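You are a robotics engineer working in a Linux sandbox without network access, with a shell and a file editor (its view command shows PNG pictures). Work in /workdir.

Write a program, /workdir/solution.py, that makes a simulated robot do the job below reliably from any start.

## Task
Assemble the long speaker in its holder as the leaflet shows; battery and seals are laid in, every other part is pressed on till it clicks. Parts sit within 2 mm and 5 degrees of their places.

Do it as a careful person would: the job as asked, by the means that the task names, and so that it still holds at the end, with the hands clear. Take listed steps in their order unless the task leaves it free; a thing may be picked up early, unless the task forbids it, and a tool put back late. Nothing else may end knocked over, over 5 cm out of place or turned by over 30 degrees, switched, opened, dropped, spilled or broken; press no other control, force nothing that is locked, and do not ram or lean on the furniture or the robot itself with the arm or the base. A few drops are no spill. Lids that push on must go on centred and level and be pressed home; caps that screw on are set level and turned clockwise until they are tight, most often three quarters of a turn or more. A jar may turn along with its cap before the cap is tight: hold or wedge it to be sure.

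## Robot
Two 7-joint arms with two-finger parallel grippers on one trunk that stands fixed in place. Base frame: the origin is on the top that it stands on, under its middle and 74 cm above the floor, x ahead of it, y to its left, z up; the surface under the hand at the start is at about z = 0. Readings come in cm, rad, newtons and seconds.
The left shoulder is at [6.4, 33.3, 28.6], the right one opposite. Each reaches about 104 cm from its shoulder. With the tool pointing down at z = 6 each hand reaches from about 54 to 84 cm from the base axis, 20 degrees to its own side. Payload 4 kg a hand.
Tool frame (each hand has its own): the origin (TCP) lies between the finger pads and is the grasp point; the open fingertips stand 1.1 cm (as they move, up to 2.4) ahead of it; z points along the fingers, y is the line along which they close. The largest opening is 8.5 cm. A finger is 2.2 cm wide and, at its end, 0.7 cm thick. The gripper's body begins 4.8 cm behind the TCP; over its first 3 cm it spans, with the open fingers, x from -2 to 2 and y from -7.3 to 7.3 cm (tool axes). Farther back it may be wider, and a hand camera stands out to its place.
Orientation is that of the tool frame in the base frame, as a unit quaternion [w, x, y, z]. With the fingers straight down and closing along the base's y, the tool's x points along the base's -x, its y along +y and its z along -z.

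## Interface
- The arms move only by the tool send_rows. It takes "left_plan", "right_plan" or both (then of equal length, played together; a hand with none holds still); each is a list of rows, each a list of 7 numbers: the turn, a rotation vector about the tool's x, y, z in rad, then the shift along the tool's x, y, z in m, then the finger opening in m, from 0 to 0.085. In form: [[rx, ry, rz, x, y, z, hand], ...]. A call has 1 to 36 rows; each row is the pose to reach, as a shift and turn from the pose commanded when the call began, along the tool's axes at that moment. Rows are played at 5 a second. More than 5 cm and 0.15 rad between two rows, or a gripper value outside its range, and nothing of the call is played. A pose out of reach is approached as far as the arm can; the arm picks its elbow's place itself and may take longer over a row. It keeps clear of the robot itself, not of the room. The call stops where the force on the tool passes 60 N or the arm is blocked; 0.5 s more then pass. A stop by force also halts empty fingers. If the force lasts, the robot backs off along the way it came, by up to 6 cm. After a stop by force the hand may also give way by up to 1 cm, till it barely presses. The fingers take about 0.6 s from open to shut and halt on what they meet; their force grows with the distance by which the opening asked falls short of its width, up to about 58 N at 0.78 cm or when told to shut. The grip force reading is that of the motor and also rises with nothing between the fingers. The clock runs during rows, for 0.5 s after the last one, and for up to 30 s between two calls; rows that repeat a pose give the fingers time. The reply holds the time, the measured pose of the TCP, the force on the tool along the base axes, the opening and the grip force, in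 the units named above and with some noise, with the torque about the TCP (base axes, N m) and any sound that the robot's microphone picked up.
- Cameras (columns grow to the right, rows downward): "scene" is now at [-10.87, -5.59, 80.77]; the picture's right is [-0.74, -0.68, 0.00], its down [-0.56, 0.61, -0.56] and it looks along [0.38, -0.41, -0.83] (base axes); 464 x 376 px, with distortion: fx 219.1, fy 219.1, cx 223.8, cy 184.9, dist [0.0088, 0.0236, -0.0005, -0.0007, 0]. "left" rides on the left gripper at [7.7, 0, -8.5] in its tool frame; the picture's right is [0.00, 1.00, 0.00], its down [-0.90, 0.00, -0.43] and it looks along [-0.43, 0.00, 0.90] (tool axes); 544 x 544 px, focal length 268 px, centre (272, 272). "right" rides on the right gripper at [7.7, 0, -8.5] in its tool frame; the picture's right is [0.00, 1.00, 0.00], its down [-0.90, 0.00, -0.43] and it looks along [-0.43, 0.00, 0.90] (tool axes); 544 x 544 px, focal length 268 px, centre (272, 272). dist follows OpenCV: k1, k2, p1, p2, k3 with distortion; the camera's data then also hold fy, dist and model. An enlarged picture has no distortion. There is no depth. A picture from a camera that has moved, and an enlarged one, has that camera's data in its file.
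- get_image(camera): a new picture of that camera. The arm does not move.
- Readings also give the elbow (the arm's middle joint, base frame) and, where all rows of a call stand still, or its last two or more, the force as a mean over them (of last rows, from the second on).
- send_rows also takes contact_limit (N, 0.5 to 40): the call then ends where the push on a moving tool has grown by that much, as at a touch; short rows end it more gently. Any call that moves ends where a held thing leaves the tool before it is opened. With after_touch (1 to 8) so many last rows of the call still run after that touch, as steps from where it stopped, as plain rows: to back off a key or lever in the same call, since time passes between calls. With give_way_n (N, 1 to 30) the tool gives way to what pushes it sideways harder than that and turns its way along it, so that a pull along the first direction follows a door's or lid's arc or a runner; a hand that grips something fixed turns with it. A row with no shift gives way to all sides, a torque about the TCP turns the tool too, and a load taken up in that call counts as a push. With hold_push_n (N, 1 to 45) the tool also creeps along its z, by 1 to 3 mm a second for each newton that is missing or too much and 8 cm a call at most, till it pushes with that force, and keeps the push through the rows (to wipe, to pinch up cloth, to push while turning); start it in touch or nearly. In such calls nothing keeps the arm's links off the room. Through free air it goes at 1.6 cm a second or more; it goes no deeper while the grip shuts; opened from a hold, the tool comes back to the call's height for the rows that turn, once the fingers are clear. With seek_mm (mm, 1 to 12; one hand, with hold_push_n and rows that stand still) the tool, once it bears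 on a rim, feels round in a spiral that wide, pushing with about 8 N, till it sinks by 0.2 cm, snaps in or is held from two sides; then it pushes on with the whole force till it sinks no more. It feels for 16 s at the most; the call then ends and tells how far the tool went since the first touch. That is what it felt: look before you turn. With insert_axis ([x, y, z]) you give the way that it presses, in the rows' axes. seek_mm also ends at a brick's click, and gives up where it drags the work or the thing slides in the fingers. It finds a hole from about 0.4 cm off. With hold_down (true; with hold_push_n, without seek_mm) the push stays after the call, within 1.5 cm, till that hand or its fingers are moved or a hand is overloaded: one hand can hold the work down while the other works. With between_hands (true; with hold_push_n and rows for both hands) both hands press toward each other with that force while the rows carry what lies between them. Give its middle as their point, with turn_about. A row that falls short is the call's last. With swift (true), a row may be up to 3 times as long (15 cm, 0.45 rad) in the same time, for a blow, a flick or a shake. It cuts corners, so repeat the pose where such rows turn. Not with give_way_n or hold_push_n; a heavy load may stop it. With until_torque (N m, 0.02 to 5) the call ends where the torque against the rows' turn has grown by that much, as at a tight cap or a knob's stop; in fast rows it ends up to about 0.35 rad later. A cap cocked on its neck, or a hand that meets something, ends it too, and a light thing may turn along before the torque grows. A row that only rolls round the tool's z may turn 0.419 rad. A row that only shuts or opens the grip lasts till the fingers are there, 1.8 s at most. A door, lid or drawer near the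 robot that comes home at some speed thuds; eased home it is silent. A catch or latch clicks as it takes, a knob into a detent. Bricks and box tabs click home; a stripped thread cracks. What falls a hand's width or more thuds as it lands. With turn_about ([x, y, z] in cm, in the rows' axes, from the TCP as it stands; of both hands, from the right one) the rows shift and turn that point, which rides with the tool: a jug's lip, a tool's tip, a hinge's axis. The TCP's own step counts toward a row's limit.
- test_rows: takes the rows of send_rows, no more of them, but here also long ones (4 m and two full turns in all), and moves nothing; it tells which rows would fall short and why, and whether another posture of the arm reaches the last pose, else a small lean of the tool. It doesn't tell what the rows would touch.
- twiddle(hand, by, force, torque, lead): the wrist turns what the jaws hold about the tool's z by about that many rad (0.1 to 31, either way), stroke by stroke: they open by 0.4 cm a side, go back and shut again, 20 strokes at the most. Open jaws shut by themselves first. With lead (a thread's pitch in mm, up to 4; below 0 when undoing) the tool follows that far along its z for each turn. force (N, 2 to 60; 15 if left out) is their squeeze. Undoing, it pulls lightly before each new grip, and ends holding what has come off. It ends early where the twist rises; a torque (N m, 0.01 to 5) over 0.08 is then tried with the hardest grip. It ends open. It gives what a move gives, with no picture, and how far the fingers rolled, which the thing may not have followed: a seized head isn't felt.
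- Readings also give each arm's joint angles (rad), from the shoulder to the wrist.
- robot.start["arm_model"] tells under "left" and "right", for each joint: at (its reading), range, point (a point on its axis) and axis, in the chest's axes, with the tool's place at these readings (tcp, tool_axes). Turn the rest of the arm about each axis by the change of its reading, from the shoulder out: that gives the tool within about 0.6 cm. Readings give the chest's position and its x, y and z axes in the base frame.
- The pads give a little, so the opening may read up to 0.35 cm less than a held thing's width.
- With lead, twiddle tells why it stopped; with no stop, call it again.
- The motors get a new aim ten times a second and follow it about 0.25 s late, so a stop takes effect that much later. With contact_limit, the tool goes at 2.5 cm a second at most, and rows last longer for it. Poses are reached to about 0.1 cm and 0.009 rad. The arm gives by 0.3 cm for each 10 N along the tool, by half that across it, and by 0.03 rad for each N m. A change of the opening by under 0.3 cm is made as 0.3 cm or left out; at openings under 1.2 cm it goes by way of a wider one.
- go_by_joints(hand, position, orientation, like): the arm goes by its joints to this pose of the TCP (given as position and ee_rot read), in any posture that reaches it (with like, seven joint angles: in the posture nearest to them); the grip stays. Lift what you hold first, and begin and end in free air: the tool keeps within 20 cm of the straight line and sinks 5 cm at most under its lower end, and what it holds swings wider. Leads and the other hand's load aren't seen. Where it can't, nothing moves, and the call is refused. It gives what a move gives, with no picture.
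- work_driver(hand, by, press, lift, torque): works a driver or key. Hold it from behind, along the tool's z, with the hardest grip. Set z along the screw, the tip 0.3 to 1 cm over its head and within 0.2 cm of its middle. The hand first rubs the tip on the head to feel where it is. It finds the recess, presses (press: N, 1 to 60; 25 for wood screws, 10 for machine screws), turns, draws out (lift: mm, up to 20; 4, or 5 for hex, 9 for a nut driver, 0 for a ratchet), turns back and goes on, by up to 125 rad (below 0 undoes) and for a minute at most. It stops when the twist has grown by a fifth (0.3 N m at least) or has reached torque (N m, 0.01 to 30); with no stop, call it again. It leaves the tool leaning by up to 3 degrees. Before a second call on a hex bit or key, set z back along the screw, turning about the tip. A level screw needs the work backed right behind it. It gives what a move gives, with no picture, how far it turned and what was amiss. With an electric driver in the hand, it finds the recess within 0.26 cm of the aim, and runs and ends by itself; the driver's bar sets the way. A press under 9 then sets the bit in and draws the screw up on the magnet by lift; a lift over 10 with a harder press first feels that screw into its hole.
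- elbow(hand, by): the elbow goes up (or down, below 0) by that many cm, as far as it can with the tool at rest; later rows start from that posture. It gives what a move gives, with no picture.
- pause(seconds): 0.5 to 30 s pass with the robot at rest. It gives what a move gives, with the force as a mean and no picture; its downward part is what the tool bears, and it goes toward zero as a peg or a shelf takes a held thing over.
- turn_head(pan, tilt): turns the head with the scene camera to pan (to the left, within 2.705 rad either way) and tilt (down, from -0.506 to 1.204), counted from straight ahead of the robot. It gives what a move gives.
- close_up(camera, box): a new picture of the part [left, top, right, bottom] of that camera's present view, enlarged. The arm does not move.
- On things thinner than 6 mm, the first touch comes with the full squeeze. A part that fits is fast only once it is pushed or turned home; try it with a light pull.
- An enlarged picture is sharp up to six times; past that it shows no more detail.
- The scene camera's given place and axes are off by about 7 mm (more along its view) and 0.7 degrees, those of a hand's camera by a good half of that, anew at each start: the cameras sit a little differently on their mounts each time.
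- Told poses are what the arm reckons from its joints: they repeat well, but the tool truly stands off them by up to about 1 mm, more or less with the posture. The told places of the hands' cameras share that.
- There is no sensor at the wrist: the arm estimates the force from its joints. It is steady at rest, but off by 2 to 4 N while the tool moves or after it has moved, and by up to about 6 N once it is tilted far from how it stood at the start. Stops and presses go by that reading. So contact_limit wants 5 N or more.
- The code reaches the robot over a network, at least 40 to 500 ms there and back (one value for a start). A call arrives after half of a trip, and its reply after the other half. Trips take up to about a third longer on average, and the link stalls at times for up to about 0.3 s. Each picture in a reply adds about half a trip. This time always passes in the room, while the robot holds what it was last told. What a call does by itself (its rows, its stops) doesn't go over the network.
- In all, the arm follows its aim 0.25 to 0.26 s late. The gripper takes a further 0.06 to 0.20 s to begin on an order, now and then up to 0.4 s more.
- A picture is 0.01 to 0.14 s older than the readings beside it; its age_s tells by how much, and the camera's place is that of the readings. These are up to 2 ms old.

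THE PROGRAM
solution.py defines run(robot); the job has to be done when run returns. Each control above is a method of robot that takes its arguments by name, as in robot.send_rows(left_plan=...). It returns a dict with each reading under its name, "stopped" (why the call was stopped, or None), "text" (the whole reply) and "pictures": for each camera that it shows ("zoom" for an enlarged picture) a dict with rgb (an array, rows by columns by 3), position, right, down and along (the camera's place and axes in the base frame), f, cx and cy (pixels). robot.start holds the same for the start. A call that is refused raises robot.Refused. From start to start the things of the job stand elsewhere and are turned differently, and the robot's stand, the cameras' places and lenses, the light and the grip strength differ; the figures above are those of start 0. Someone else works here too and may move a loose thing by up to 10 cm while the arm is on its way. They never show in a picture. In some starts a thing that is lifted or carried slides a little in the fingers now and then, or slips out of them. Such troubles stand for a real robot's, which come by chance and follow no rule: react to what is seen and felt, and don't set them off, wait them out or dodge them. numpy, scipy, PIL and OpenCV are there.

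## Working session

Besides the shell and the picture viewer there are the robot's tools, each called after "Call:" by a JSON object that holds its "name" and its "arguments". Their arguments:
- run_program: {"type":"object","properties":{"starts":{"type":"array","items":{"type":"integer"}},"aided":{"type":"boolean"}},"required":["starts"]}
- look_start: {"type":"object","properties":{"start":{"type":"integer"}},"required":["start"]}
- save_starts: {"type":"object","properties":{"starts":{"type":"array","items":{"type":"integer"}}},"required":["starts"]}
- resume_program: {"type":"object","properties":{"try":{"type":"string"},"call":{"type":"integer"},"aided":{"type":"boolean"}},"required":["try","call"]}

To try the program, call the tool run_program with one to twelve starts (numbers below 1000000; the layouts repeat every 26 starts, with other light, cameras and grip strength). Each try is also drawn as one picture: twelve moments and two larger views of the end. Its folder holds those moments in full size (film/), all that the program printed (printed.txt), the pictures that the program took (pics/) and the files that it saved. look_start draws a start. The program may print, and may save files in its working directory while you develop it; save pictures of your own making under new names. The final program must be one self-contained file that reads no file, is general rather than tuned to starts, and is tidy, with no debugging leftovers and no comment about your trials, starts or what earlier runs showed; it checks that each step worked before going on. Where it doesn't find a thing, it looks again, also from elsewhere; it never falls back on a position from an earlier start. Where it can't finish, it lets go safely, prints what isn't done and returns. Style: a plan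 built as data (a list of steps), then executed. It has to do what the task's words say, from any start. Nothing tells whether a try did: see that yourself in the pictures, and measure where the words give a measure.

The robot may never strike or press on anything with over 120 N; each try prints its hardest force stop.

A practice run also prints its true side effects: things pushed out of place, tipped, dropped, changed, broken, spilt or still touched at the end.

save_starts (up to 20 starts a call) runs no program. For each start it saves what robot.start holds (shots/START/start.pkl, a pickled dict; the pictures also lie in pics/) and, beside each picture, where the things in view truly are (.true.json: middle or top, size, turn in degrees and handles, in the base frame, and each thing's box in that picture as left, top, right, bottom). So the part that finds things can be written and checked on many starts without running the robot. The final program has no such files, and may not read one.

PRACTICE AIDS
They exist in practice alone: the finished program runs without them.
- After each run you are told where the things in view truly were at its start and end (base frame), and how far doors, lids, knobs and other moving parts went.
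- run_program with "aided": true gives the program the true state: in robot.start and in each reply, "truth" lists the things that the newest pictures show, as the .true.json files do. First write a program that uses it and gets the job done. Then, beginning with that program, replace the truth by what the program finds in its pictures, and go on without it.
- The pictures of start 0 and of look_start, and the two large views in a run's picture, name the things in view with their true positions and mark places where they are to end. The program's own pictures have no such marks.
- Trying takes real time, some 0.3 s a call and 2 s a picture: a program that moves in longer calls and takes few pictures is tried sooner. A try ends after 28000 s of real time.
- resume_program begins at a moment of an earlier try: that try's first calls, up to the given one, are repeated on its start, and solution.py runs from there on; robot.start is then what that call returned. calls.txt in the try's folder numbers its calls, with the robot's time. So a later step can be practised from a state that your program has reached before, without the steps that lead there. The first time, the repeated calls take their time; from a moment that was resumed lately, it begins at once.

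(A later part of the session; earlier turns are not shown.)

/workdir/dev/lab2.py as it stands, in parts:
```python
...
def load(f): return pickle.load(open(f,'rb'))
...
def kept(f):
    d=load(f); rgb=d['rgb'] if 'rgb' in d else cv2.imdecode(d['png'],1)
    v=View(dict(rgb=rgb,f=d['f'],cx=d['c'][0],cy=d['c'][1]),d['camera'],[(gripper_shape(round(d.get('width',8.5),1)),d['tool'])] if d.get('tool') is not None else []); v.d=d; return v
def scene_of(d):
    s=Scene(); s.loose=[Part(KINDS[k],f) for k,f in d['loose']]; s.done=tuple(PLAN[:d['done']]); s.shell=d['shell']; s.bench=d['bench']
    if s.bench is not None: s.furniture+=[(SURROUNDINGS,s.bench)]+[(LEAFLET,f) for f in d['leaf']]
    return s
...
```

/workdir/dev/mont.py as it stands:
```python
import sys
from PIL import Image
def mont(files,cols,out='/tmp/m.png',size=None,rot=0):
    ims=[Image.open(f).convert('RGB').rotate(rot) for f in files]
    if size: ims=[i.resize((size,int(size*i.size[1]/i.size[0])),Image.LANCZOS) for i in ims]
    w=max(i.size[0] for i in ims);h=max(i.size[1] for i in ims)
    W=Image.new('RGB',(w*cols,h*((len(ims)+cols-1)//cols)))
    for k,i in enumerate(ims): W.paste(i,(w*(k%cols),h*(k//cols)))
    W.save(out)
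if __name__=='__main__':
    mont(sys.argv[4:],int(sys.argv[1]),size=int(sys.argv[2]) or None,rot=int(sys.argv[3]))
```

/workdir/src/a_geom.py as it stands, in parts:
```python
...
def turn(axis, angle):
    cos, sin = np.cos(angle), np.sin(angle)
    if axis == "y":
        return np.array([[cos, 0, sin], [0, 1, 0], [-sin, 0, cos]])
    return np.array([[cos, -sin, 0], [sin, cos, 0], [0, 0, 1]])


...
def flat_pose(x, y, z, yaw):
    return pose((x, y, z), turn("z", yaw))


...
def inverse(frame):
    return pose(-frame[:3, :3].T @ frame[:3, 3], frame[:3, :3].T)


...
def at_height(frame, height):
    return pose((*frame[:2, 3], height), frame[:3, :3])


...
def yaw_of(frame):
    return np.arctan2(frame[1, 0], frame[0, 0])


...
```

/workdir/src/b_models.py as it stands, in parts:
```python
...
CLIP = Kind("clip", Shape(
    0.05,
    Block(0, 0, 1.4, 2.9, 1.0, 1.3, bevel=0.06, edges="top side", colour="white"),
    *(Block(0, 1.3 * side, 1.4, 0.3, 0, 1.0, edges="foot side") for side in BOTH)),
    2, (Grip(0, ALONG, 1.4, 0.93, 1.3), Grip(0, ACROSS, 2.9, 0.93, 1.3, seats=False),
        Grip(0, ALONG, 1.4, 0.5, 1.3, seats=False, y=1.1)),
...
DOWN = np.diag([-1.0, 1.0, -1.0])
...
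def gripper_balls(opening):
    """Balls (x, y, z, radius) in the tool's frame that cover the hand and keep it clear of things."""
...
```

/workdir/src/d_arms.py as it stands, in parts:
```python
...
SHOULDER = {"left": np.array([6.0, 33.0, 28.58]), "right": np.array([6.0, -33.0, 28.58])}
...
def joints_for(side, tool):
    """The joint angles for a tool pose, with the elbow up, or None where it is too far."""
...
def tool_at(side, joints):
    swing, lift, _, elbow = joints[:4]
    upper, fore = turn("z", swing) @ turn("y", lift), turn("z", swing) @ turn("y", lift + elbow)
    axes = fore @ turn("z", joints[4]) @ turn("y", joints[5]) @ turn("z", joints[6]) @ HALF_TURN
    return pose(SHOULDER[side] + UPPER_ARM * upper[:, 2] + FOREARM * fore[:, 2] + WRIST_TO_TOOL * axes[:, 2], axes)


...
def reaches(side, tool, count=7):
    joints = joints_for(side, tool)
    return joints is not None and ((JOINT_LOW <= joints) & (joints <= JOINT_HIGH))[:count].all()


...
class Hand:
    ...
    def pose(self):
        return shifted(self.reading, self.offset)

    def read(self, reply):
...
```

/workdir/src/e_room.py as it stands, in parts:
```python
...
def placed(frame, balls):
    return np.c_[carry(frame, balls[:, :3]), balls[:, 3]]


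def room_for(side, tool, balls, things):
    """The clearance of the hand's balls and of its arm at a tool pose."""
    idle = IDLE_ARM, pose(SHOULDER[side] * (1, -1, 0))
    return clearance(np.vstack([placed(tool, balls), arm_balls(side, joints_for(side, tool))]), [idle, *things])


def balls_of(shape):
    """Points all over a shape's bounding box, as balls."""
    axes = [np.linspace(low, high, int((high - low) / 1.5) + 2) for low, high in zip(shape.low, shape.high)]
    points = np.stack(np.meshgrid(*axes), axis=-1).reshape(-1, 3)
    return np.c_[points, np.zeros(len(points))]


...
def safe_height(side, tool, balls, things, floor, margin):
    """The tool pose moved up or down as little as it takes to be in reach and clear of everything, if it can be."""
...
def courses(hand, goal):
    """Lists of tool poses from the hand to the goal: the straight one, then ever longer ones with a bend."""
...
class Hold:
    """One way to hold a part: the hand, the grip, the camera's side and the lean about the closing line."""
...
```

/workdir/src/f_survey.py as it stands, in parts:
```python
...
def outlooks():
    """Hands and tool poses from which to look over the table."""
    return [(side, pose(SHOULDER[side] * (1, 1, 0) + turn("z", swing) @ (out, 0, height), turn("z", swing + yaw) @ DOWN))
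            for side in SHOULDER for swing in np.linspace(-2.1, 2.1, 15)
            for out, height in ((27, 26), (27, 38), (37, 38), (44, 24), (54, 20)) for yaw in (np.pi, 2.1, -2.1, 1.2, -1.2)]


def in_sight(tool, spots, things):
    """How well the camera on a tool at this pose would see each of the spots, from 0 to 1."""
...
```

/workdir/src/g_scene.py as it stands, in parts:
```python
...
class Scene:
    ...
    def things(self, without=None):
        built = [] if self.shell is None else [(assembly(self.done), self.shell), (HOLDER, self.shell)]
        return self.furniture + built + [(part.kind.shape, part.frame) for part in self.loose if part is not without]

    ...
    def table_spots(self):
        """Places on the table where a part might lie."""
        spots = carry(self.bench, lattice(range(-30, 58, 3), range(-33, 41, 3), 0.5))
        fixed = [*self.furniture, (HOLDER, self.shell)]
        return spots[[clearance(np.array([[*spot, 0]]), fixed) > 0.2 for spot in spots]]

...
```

Call:
{"name": "run_program", "arguments": {"starts": [26]}}

```text
start 26: the program ran to its end; ended at 186 s after 85 calls; force stops 0; side effects: none; picture: runs/034_start26/film.png
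truly, at the start (base frame, cm): battery pack middle [18.1, -35.7, 0.8], turned 154.0 degrees; orange seal middle [54.3, -66.2, 0.2], turned 139.0 degrees; orange seal middle [11.0, -50.4, 0.2], turned -78.0 degrees; white battery clip middle [12.6, -14.9, 0.7], turned 143.0 degrees; circuit board middle [46.4, -16.5, 2.2], turned -94.0 degrees; red wireless module middle [31.6, -17.5, 0.5], turned -157.0 degrees; black baffle middle [40.7, -36.5, 0.9], turned 77.0 degrees; bar driver middle [33.9, -59.8, 1.3], turned -92.0 degrees; bar driver middle [19.0, -45.7, 1.3], turned 37.0 degrees; silver bass disc middle [22.9, -72.0, 0.8], turned 161.0 degrees; ribbed volume knob middle [15.5, -78.4, 0.8], turned -88.0 degrees; orange power button middle [20.8, -59.7, 0.6], turned 5.0 degrees; long grille middle [42.8, -56.8, 0.8], turned -88.0 degrees; header card middle [36.5, -8.8, 7.4], turned -180.0 degrees; long divider middle [36.5, -5.6, 2.1], turned -180.0 degrees; price card middle [30.0, -2.4, 2.4], turned -180.0 degrees
truly, at the end (base frame, cm): battery pack middle [29.0, -35.0, 2.0], turned 90.0 degrees; orange seal middle [54.3, -66.2, 0.2], turned 139.0 degrees; orange seal middle [11.0, -50.4, 0.2], turned -78.0 degrees; white battery clip middle [28.7, -24.2, 0.7], turned -180.0 degrees; circuit board middle [46.4, -16.5, 2.2], turned -94.0 degrees; red wireless module middle [31.6, -17.5, 0.5], turned -157.0 degrees; black baffle middle [40.7, -36.5, 0.9], turned 77.0 degrees; bar driver middle [33.9, -59.8, 1.3], turned -92.0 degrees; bar driver middle [19.0, -45.7, 1.3], turned 37.0 degrees; silver bass disc middle [22.9, -72.0, 0.8], turned 161.0 degrees; ribbed volume knob middle [15.5, -78.4, 0.8], turned -88.0 degrees; orange power button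 middle [20.8, -59.7, 0.6], turned 5.0 degrees; long grille middle [42.8, -56.8, 0.8], turned -88.0 degrees; blue display tray middle [30.2, 17.0, 2.1], turned -90.0 degrees; small blue speaker middle [44.5, 20.5, 3.4], turned -87.0 degrees; small yellow speaker middle [44.5, 31.0, 3.4], turned -95.0 degrees
battery clip: it has slid in the fingers
l)
           ~~~~~~~~~~~^^^^^^^^^^^^
  File "solution.py", line 1166, in travel
    hand.go(way[0], *way, way[-1], goal)
    ~~~~~~~^^^^^^^^^^^^^^^^^^^^^^^^^^^^^
  File "solution.py", line 673, in go
    stopped = self.follow([*waypoints, waypoints[-1]], stride, **options)
  File "solution.py", line 666, in follow
    stopped = self.play(poses[first:first + 22], **options)
  File "solution.py", line 647, in play
    self.read(self.robot.send_rows(**{self.side + "_plan": rows}, **options))
              ~~~~~~~~~~~~~~~~~~~~^^^^^^^^^^^^^^^^^^^^^^^^^^^^^^^^^^^^^^^^^^
  File "solution.py", line 1581, in g
    try: r=f(**kw)
           ~^^^^^^
           ~~~~~~~~~~~~^^
Refused: row 1 steps farther than a row can; nothing moved

real 219 calls 85
```

```bash
cd /workdir/runs/034_start26; cut -c1-190 log.txt
```

```text
[0]    l __init__ __init__ [37.36 -4.06 25.94] F [ 0.  0. -0.] w 8.52 g 0.0 t 0.0  
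[0]    r __init__ __init__ [  6.24 -67.63  32.11] F [ 0. -0.  0.] w 8.52 g 0.0 t 0.0  
[1]    l swing_to swing_to [13.23 59.   38.6 ] F [ 1. -1.  0.] w 8.52 g 0.1 t 7.2  
[2]    l follow swing [13.24 59.01 38.59] F [ 1. -1.  0.] w 8.52 g 0.2 t 8.2  
[5] FIND 001_calibrate_fingers match 0.79 [ 0.116  0.034  0.1   -0.002  0.002  0.004] at [0.12 0.03 0.1 ] 0
[5] FIND 002_calibrate_fingers match 0.79 [ 0.     0.     0.003 -0.     0.001  0.   ] at [0.12 0.03 0.1 ] 0
[6]    r swing_to swing_to [ 38.27 -25.01  43.51] F [ 2. -1.  0.] w 8.52 g 0.0 t 14.0  
[7]    r follow swing [ 38.27 -25.04  43.52] F [ 2. -1.  0.] w 8.52 g 0.1 t 15.0  
[11] ROUND 003_round right [ 38. -25.  43.]
[11]   seen holder [(np.float64(0.5), 28.9, -40.1), (np.float64(0.28), 33.2, 13.7)]
[12] FIND 004_confirm_workplace_holder match 0.68 [-0.008  0.133 -0.008  0.001 -0.001  0.021] at [ 28.8  -40.1   -0.01] 90
[12] FIND 005_confirm_workplace_leaflet match 0.74 [-0.614  0.031 -0.054 -0.    -0.069 -0.041] at [ 59.51 -39.33  13.25] -94
[12]   seen grille [(np.float64(0.79), 42.6, -56.8), (np.float64(0.27), 36.5, -11.6), (np.float64(0.22), 39.0, -11.6), (np.float64(0.19), 51.2, -14.7), (np.float64(0.19), 34.0, -11.4)]
[13] FIND 006_confirm_part_grille match 0.78 [-0.018  0.008 -0.017  0.001 -0.003 -0.   ] at [ 42.61 -56.79  -0.02] 93
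[13]   seen baffle [(np.float64(0.56), 40.4, -36.6), (np.float64(0.41), 39.5, -40.3), (np.float64(0.23), 42.6, -27.4), (np.float64(0.17), 38.4, -44.7), (np.float64(0.16), 40.4, -45.7), (np.f
[14] FIND 007_confirm_part_baffle match 0.61 [-0.01  -0.005  0.     0.    -0.001 -0.   ] at [ 40.4  -36.59  -0.  ] 77
[14] FIND 008_confirm_part_baffle match 0.30 [-0.007  0.005  0.008 -0.    -0.001 -0.   ] at [ 40.41 -36.58   0.01] -103
[14]   seen board [(np.float64(0.62), 46.0, -16.6), (np.float64(0.35), 46.4, -11.5), (np.float64(0.21), 22.3, -73.4), (np.float64(0.18), 23.4, -70.1)]
[15] FIND 009_confirm_part_board match 0.61 [-0.003  0.004 -0.01  -0.001 -0.001  0.002] at [ 46.03 -16.56  -0.01] -93
[15] FIND 010_confirm_part_board match 0.34 [-0.031 -0.004  0.     0.001 -0.001 -0.003] at [ 46.02 -16.59  -0.  ] 86
[15]   seen battery [(np.float64(0.72), 17.8, -36.0), (np.float64(0.23), 17.5, -34.4)]
[16] FIND 011_confirm_part_battery match 0.71 [ 0.012 -0.008 -0.002  0.     0.     0.002] at [ 17.81 -35.96  -0.01] 155
[16]   seen seal [(np.float64(0.72), 54.2, -66.2)]
[17] FIND 012_confirm_part_seal match 0.72 [ 0.014  0.012 -0.01   0.001  0.003 -0.   ] at [ 54.17 -66.14  -0.01] 0
[17]   seen driver [(np.float64(0.66), 18.8, -45.9), (np.float64(0.59), 33.8, -59.9)]
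[18] FIND 013_confirm_part_driver match 0.63 [-0.046 -0.012 -0.011  0.    -0.     0.   ] at [ 18.78 -45.93  -0.02] 0
[19] FIND 014_confirm_part_driver match 0.60 [-0.024 -0.043 -0.011  0.001  0.     0.   ] at [ 33.76 -59.9   -0.01] 0
[19]   seen bass_disc [(np.float64(0.55), 22.8, -72.1), (np.float64(0.2), 42.3, -13.0), (np.float64(0.16), 41.1, -40.8)]
[20] FIND 015_confirm_part_bass_disc match 0.60 [-0.016 -0.017  0.005  0.     0.001 -0.   ] at [ 22.82 -72.12   0.01] 0
[20]   seen module [(np.float64(0.61), 31.2, -17.6), (np.float64(0.31), 12.2, -49.4)]
[21] FIND 016_confirm_part_module match 0.60 [ 0.021 -0.071 -0.004 -0.     0.    -0.012] at [ 31.27 -17.65  -0.  ] 23
[21]   seen button [(np.float64(0.72), 20.6, -59.8), (np.float64(0.25), 53.2, -63.5)]
[22] FIND 017_confirm_part_button match 0.71 [ 0.004 -0.004 -0.004 -0.     0.     0.   ] at [ 20.65 -59.82  -0.01] 0
[22]   seen knob [(np.float64(0.66), 15.6, -78.6), (np.float64(0.42), 40.8, -50.7), (np.float64(0.42), 43.7, -50.6), (np.float64(0.39), 44.4, -63.2), (np.float64(0.36), 16.2, -77.3), (np.flo
[23] FIND 018_confirm_part_knob match 0.57 [-0.027 -0.044 -0.004  0.001  0.    -0.   ] at [ 15.53 -78.6   -0.01] 0
[23]   seen clip [(np.float64(0.48), 12.3, -15.1), (np.float64(0.44), 31.2, -17.8), (np.float64(0.31), 20.8, -12.5), (np.float64(0.28), 22.2, -12.5), (np.float64(0.24), 13.6, -15.8), (np.flo
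[24] FIND 019_confirm_part_clip match 0.59 [ 0.086  0.024  0.005  0.001 -0.001  0.007] at [ 12.18 -15.11   0.01] 143
[25]    r swing_to swing_to [ 19.34 -67.61  38.  ] F [2. 2. 0.] w 8.52 g 0.0 t 48.9  
[26]    r follow swing [ 19.42 -67.48  38.02] F [2. 1. 0.] w 8.52 g 0.1 t 49.9  
[30] ROUND 020_round right [ 19. -67.  38.]
[30]   seen seal [(np.float64(0.7), 11.0, -50.4), (np.float64(0.59), 54.3, -65.9)]
[31] FIND 021_confirm_part_seal match 0.73 [-0.001  0.018 -0.004  0.001  0.    -0.   ] at [ 10.98 -50.39  -0.01] 0
[31]   seen bass_disc [(np.float64(0.56), 23.0, -71.9), (np.float64(0.31), 40.9, -34.4), (np.float64(0.22), 30.7, -17.8), (np.float64(0.21), 38.9, -36.0), (np.float64(0.16), 67.1, -60.0), (n
[32] FIND 022_confirm_part_bass_disc match 0.58 [-0.033 -0.001 -0.003  0.001  0.001  0.   ] at [ 22.94 -71.88  -0.01] 0
[32] PERFORM battery real 72
[32] INSTALL battery
[32] TAKE battery [ 17.8 -36. ] right lean 20 flip False grip 0
[33]    r follow swing [ 19.43 -67.48  38.01] F [2. 1. 0.] w 4.73 g 0.1 t 54.8  
[34]    r swing_to swing_to [ 20.66 -37.35  13.92] F [ 1. -1. -0.] w 4.73 g 0.0 t 69.9  
[35]    r follow swing [ 20.68 -37.28   7.92] F [ 0. -0.  2.] w 4.73 g 0.0 t 71.0  
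[36] FIND 023_take_battery match 0.71 [ 0.141  0.199  0.015 -0.    -0.001  0.001] at [ 18.02 -35.84   0.01] -25
[37]    r follow take [ 20.9  -37.19   4.77] F [0. 0. 1.] w 2.93 g 0.1 t 73.5  
[38]    r follow take [ 20.93 -37.19   3.47] F [-1.  0. -0.] w 2.93 g 0.1 t 75.0  
[39]    r set_opening take [ 20.92 -37.19   3.47] F [-1.  0.  0.] w 2.21 g 26.2 t 76.4  
[40]    r follow take [ 20.93 -37.19   4.99] F [-0.  1. -2.] w 2.21 g 25.8 t 77.5  
[41] FIND 024_sight_held_battery match 0.74 [ 0.034  0.002 -0.077  0.    -0.019 -0.002] at [ 18.06 -35.85   1.44] -25
[42]    r follow travel [ 28.8  -38.32   9.4 ] F [-2. -1. -2.] w 2.21 g 25.6 t 82.0  
[43] FIND 025_sight_held_battery match 0.75 [-0.045  0.016  0.026 -0.002  0.041  0.006] at [ 28.78 -35.02   6.02] -89
[44] FIND 026_sight_shell_shell match 0.66 [-0.058  0.161 -0.107 -0.     0.001  0.002] at [ 28.96 -40.04  -0.11] -90
[44] LOWER [ 28.93 -38.2    4.65]
[45]    r follow lower [ 28.99 -38.19   9.49] F [-1. -1. -2.] w 2.21 g 25.9 t 83.7  
[46]    r follow lower [ 28.92 -38.25   6.81] F [ 0. -0.  1.] w 2.21 g 25.4 t 85.2  
[47]    r follow lower [ 28.88 -38.24   4.64] F [ 0. -1.  2.] w 2.21 g 25.8 t 89.4  stopped in row 17 (right hand):  asked; the commanded pose now lies on the row's line, as far along as the
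[48]    r set_opening let_go [ 28.9  -38.25   4.63] F [ 2. -0.  1.] w 2.28 g 0.2 t 90.8  
[49]    r follow let_go [ 28.9  -39.85   4.7 ] F [3. 8. 2.] w 2.28 g 0.1 t 93.0  
[50]    r set_opening let_go [ 28.91 -40.13   4.69] F [0. 2. 0.] w 1.63 g 0.0 t 94.3  
[51]    r follow let_go [ 28.97 -40.12   8.72] F [-2. -1. -1.] w 1.63 g 0.1 t 96.7  
[52]    r set_opening check_seated [ 28.89 -40.08   8.71] F [-1. -2.  0.] w 8.52 g 0.1 t 98.2  
[53] FIND 027_sight_shell_shell match 0.65 [-0.014  0.091 -0.134 -0.     0.001  0.002] at [ 28.89 -40.09  -0.13] -90
[54] FIND 028_check_seated_battery match 0.76 [-0.05   0.032 -0.031 -0.014 -0.007 -0.001] at [ 28.89 -35.04   1.04] -90
[54] PERFORM battery clip real 117
[54] INSTALL battery clip
[54] TAKE clip [ 12.2 -15.1] left lean 15 flip False grip 0
[55]    r follow swing [ 28.83 -40.1   14.64] F [-1. -0. -1.] w 8.52 g 0.1 t 101.1  
[56]    r swing_to swing_to [ 13.18 -59.12  38.51] F [ 3.  1. -1.] w 8.52 g 0.0 t 108.5  
[57]    r follow swing [ 13.27 -59.01  38.62] F [ 2.  1. -1.] w 8.52 g 0.0 t 109.5  
[60] FIND 029_calibrate_fingers match 0.81 [-0.273  0.079  0.443  0.004  0.    -0.004] at [-0.27  0.08  0.44] 0
[60] FIND 030_calibrate_fingers match 0.81 [ 0.    -0.     0.001  0.     0.     0.   ] at [-0.27  0.08  0.44] 0
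[61]    l follow swing [13.25 59.01 38.59] F [ 0. -1.  0.] w 3.89 g 0.0 t 112.0  
[62]    l swing_to swing_to [ 12.16 -15.13  14.06] F [2. 0. 0.] w 3.89 g 0.0 t 119.3  
[63]    l follow swing [ 12.22 -15.05   8.06] F [ 1.  0. -0.] w 3.89 g 0.0 t 120.5  
[64] FIND 031_take_clip match 0.66 [-0.225 -0.481  0.015 -0.002 -0.    -0.005] at [ 12.65 -14.87   0.01] 142
[65]    l follow take [ 12.67 -14.86   4.4 ] F [-0.  0.  1.] w 2.09 g 0.0 t 123.0  
[66]    l follow take [ 12.7  -14.89   3.58] F [ 0. -1.  0.] w 2.09 g 0.0 t 124.4  
[67]    l set_opening take [ 12.71 -14.89   3.57] F [ 0. -0.  0.] w 1.39 g 25.7 t 125.5  
[68]    l follow take [ 12.69 -14.89   5.12] F [ 1. -1. -1.] w 1.39 g 25.5 t 126.5  
[69] FIND 032_sight_held_clip match 0.54 [-0.076 -0.079  0.028 -0.087  0.01  -0.01 ] at [ 12.74 -14.85   1.58] 142
[70]    l follow swing [ 12.74 -14.84  17.18] F [ 0. -1. -0.] w 1.39 g 25.6 t 144.5  
[71]    l swing_to swing_to [ 28.61 -36.53  15.62] F [-2. -1. -0.] w 1.39 g 25.6 t 152.8  
[72]    l follow swing [ 28.51 -36.43   9.5 ] F [-3. -1. -0.] w 1.39 g 26.2 t 154.2  
[73] FIND 033_sight_held_clip match 0.76 [ 0.003  0.081  0.264  0.108 -0.    -0.002] at [ 28.87 -36.45   6.2 ] -90
[73] TROUBLE it has slid in the fingers
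[73] RECOVER 
[74]    l follow free_hand [ 28.5  -36.44  14.03] F [-1. -1. -0.] w 1.39 g 25.9 t 156.8  
[74] LAY_DOWN [ 28.7 -24.1]
[75]    l follow swing [ 28.47 -36.45  15.6 ] F [-2. -1.  1.] w 1.39 g 25.8 t 159.4  
[76]    l swing_to swing_to [ 28.84 -24.09  16.36] F [-0.  0. -1.] w 1.39 g 25.4 t 166.0  
[77]    l follow swing [ 28.72 -24.02   5.79] F [ 0. -0.  1.] w 1.39 g 25.4 t 167.5  
[78]    l follow lay_down [ 28.68 -24.03   4.22] F [ 0. -1.  1.] w 1.39 g 25.5 t 168.9  
[79]    l follow lay_down [ 28.75 -24.19   3.59] F [-1.  0.  1.] w 1.39 g 25.7 t 171.2  stopped in row 9 (left hand):  asked; the commanded pose now lies on the row's line, as far along as t
[80]    l set_opening lay_down [ 28.74 -24.19   3.58] F [-1.  0. -0.] w 2.4 g 0.1 t 172.3  
[81]    l follow lay_down [ 28.74 -24.13   8.18] F [ 0. -2. -1.] w 2.4 g 0.2 t 173.9  
[82]    l follow swing [ 28.71 -24.05  15.67] F [ 0. -1.  0.] w 2.4 g 0.0 t 177.7  
[83]    l swing_to swing_to [38.81 -7.14 16.75] F [ 6.  3. -2.] w 2.4 g 0.0 t 180.4  stopped (left hand): the arm was blocked (hand on something outside); the commanded pose is now the measu
[84]    l follow travel [25.29 25.45 15.46] F [-1. -3. -0.] w 2.4 g 0.0 t 185.8  
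[85] REFUSED send_rows row 1 steps farther than a row can; nothing moved
```

```bash
cd /workdir/runs/034_start26; ls | head -5; ls | tail -8; tail -6 calls.txt | cut -c1-700; cd /workdir; python dev/mont.py 3 544 0 runs/034_start26/03[123]*.jpg
```

```text
001_calibrate_fingers.jpg
001_calibrate_fingers.pkl
002_calibrate_fingers.jpg
002_calibrate_fingers.pkl
003_round.jpg
film
film.png
log.txt
pics
printed.txt
solution.py
state_32.pkl
state_54.pkl
79 171.2 s send_rows
80 172.3 s send_rows
81 173.9 s send_rows
82 177.7 s send_rows
83 180.4 s go_by_joints
84 185.8 s send_rows
```

View /tmp/m.png

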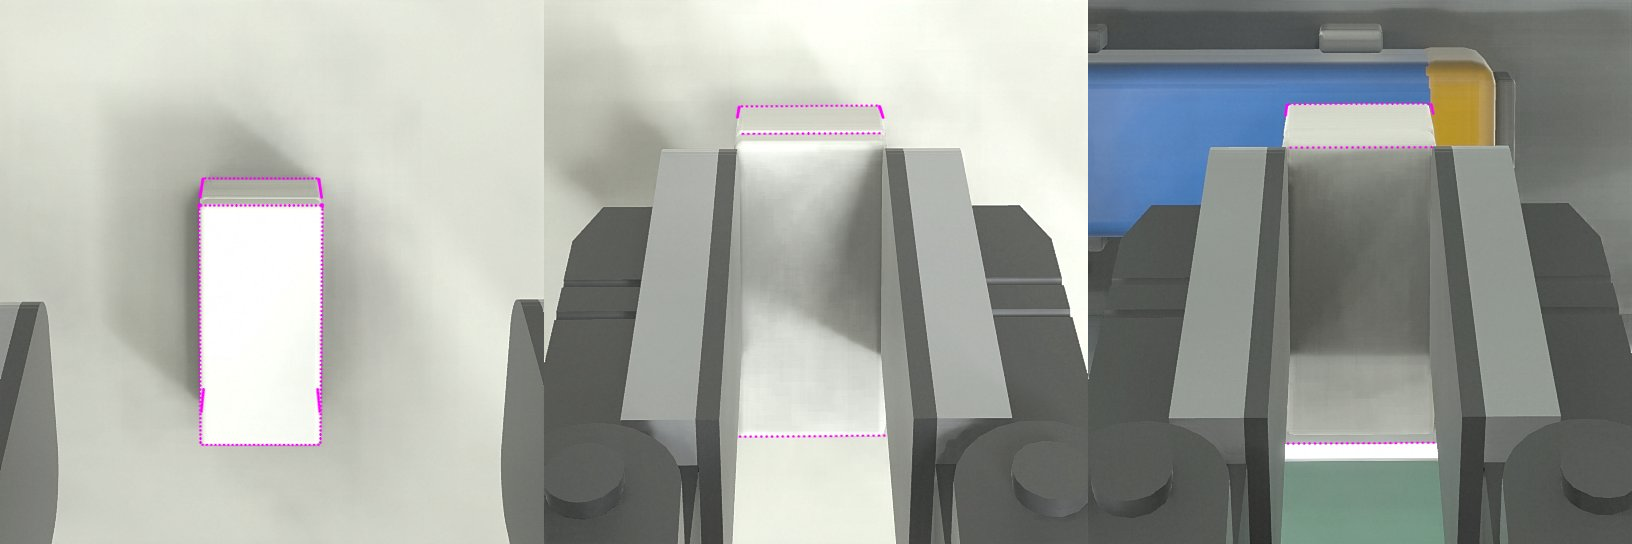

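```bash
cd /workdir; cat > dev/u1.py <<'EOF'
exec(open('/workdir/dev/lab2.py').read())
d=load('runs/034_start26/state_54.pkl'); sc=scene_of(d)
class H: pass
v=kept('runs/034_start26/032_sight_held_clip.pkl'); v2=kept('runs/034_start26/033_sight_held_clip.pkl')
h=H(); h.side='left'; h.pose=v.d['tool']; h.joints=joints_for('left',h.pose); goal=v2.d['tool']
part=[p for p in sc.loose if p.kind is CLIP][0]; things=sc.things(part)
print(h.joints,joints_for('left',goal))
balls=np.vstack([gripper_balls(1.4),placed(inverse(h.pose)@v.d['frame'],balls_of(CLIP.shape))])
c=next(courses(h,goal))
for t in c:
    s=safe_height('left',t,balls,things,3,.1)
    t2=at_height(t,9); r=[room_for('left',t2,balls,[th]) for th in things] if joints_for('left',t2) is not None else [9]
    print(t[:3,3].round(1),None if s is None else s[2,3].round(1),joints_for('left',t2),min(r),np.argmin(r))
EOF
python dev/u1.py; grep -n "REFUSED\|blocked" runs/0[0-3]*/printed.txt | head
```

```text
[-1.298  0.671  0.     1.902 -0.49   0.456  1.367] [-1.4    1.206  0.     0.524  0.35   1.359 -1.471]
[ 12.7 -14.9   5.2] 6.7 [-1.298  0.593  0.     1.876 -0.408  0.55   1.273] 3.0 0
[ 13.4 -15.8   5.2] 6.7 [-1.298  0.6    0.     1.862 -0.393  0.532  1.165] 2.645781993084007 0
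[ 14.1 -16.7   5.2] 6.7 [-1.3    0.608  0.     1.847 -0.371  0.514  1.049] 2.0378990118305933 0
[ 14.8 -17.7   5.2] 6.7 [-1.303  0.616  0.     1.83  -0.341  0.498  0.925] 1.6615830427536191 0
[ 15.5 -18.6   5.2] 6.7 [-1.307  0.625  0.     1.811 -0.303  0.484  0.792] 1.5250101781363585 0
[ 16.1 -19.6   5.2] 6.7 [-1.313  0.636  0.     1.79  -0.257  0.474  0.65 ] 1.622661852641953 0
[ 16.8 -20.5   5.2] 6.7 [-1.319  0.647  0.     1.766 -0.203  0.467  0.501] 1.9360041787234983 0
[ 17.5 -21.4   5.2] 6.7 [-1.327  0.659  0.     1.74  -0.142  0.465  0.345] 2.4364586762128444 0
[ 18.2 -22.4   5.2] 6.7 [-1.335  0.673  0.     1.71  -0.077  0.469  0.185] 3.0 0
[ 18.9 -23.3   5.2] 6.7 [-1.343  0.689  0.     1.678 -0.011  0.479  0.025] 3.0 0
[ 19.6 -24.2   5.2] 6.6 [-1.351  0.706  0.     1.641  0.054  0.497 -0.134] 3.0 0
[ 20.3 -25.2   5.2] 6.6 [-1.36   0.725  0.     1.6    0.115  0.521 -0.287] 3.0 0
[ 21.  -26.1   5.2] 6.6 [-1.368  0.746  0.     1.555  0.169  0.552 -0.433] 3.0 0
[ 21.6 -27.1   5.2] 6.6 [-1.376  0.769  0.     1.505  0.216  0.59  -0.569] 3.0 0
[ 22.3 -28.    5.2] 6.6 [-1.383  0.795  0.     1.45   0.254  0.635 -0.696] 2.6468329814073837 0
[ 23.  -28.9   5.2] 6.6 [-1.389  0.823  0.     1.389  0.285  0.685 -0.814] 1.4843470982629157 0
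[ 23.7 -29.9   5.2] 6.6 [-1.394  0.854  0.     1.322  0.309  0.742 -0.923] 0.36603158290235527 0
[ 24.4 -30.8   5.2] None [-1.398  0.888  0.     1.248  0.327  0.804 -1.023] -0.6586082341293373 0
[ 25.1 -31.7   5.2] None [-1.402  0.925  0.     1.166  0.339  0.873 -1.116] -1.5246693919881569 0
[ 25.8 -32.7   5.2] None [-1.404  0.967  0.     1.074  0.347  0.947 -1.202] -2.153196148514759 0
[ 26.4 -33.6   5.2] None [-1.405  1.013  0.     0.971  0.352  1.029 -1.281] -2.46107645102118 0
[ 27.1 -34.6   5.2] None [-1.404  1.067  0.     0.852  0.353  1.12  -1.353] -2.381700749887818 0
[ 27.8 -35.5   5.2] None [-1.403  1.13   0.     0.711  0.353  1.224 -1.419] -1.8877646699718014 0
[ 28.5 -36.4   5.2] None [-1.4    1.21   0.     0.531  0.351  1.349 -1.475] -1.92885769729412 0
runs/012_start0/printed.txt:10:the right hand did not arrive: stopped in row 7 (right hand): the arm was blocked (upper arm on something outside); the commanded pose is now the measured one
```

```bash
cd /workdir; cat > dev/u2.py <<'EOF'
exec(open('/workdir/dev/lab2.py').read())
v2=kept('runs/034_start26/033_sight_held_clip.pkl'); sc=scene_of(v2.d['state']); part=[p for p in sc.loose if p.kind is CLIP][0]
part.frame=flat_pose(28.7,-24.2,0,np.pi)
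spots=sc.table_spots(); unseen=.03+np.exp(-(np.linalg.norm(spots[:,:2]-(28.5,-36.4),axis=1)/12)**2); things=sc.things(); t=time.time()
free=[(s,t) for s,t in outlooks() if reaches(s,t) and room_for(s,t,gripper_balls(8.5),things)>=3]
w=[in_sight(t,spots,things)@unseen*(1 if s=='left' else .7) for s,t in free]; print(time.time()-t,len(free),unseen.sum())
for k in np.argsort(w)[::-1][:6]: print(round(w[k],1),free[k][0],free[k][1][:3,3].round(1),round(np.degrees(yaw_of(free[k][1]))))
s,goal=free[np.argmax(w)]; j1=joints_for(s,goal)
for yaw in (0,np.pi):
    T=flat_pose(28.7,-24.2,0,yaw)@Hold('left',CLIP.grips[0],False,np.radians(15)).tool; T[:3,3]=(28.71,-24.05,15.67); j0=joints_for('left',T); print(j0,j1)
    if j0 is None: continue
    for a in np.linspace(0,.5,11): print('  ',tool_at('left',j0+(j1-j0)*a)[:3,3].round(1))
EOF
python dev/u2.py
```

```text
2.6020989418029785 475 53.28938126286185
22.2 right [ 31.8 -41.   38. ] 42
21.8 right [ 31.8 -41.   38. ] -17
21.7 right [ 28.3 -48.2  38. ] 25
21.7 right [ 33. -33.  38.] 111
21.4 right [ 33. -33.  38.] 0
21.4 right [ 33. -33.  38.] 60
[-1.235  1.102  0.     0.533  0.087  1.754 -2.801] [-0.3   -0.105  0.     1.723  0.     1.524 -1.042]
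   [ 28.7 -24.   15.7]
   [ 30.9 -22.2  17.8]
   [ 33.  -20.1  19.9]
   [ 34.8 -17.9  21.9]
   [ 36.4 -15.5  23.8]
   [ 37.8 -13.   25.6]
   [ 39.  -10.3  27.4]
   [39.9 -7.6 29. ]
   [40.6 -4.8 30.5]
   [41.1 -2.  31.8]
   [41.3  0.8 33.1]
[-1.137  0.688  0.     1.4   -0.149  0.821  0.523] [-0.3   -0.105  0.     1.723  0.     1.524 -1.042]
   [ 28.7 -24.   15.7]
   [ 30.5 -21.8  17.3]
   [ 32.2 -19.5  18.8]
   [ 33.7 -17.1  20.3]
   [ 35.  -14.7  21.8]
   [ 36.2 -12.1  23.2]
   [37.1 -9.5 24.5]
   [37.9 -6.9 25.8]
   [38.5 -4.2 27.1]
   [38.9 -1.5 28.3]
   [39.2  1.2 29.5]
```

```bash
cd /workdir; cat > dev/u2.py <<'EOF'
exec(open('/workdir/dev/lab2.py').read())
goal=pose(SHOULDER['left'] + turn("z", 1.3) @ (27, 0, 10), turn("z", 1.3 + np.pi) @ DOWN); j1=joints_for('left',goal)
for yaw in (0,np.pi):
    T=flat_pose(28.7,-24.2,0,yaw)@Hold('left',CLIP.grips[0],False,np.radians(15)).tool; T[:3,3]=(28.71,-24.05,15.67); j0=joints_for('left',T); print(j0,j1)
    for a in np.linspace(0,.3,13): print('  ',tool_at('left',j0+(j1-j0)*a)[:3,3].round(1))
EOF
python dev/u2.py
```

```text
[-1.235  1.102  0.     0.533  0.087  1.754 -2.801] [ 1.3   -0.105  0.     1.705  0.     1.542  0.   ]
   [ 28.7 -24.   15.7]
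   [ 32.1 -22.1  16.8]
   [ 35.3 -20.   17.9]
   [ 38.3 -17.7  18.9]
   [ 41.1 -15.2  20. ]
   [ 43.7 -12.5  21. ]
   [46.1 -9.6 22. ]
   [48.2 -6.6 23. ]
   [50.1 -3.5 23.9]
   [51.8 -0.3 24.9]
   [53.2  3.  25.8]
   [54.4  6.4 26.7]
   [55.3  9.8 27.5]
[-1.137  0.688  0.     1.4   -0.149  0.821  0.523] [ 1.3   -0.105  0.     1.705  0.     1.542  0.   ]
   [ 28.7 -24.   15.7]
   [ 31.9 -22.   16.5]
   [ 34.8 -19.7  17.3]
   [ 37.6 -17.3  18.1]
   [ 40.2 -14.7  18.9]
   [ 42.6 -12.   19.6]
   [44.8 -9.2 20.4]
   [46.8 -6.2 21.1]
   [48.6 -3.1 21.9]
   [50.1 -0.  22.6]
   [51.4  3.2 23.3]
   [52.5  6.4 24. ]
   [53.3  9.6 24.7]
```

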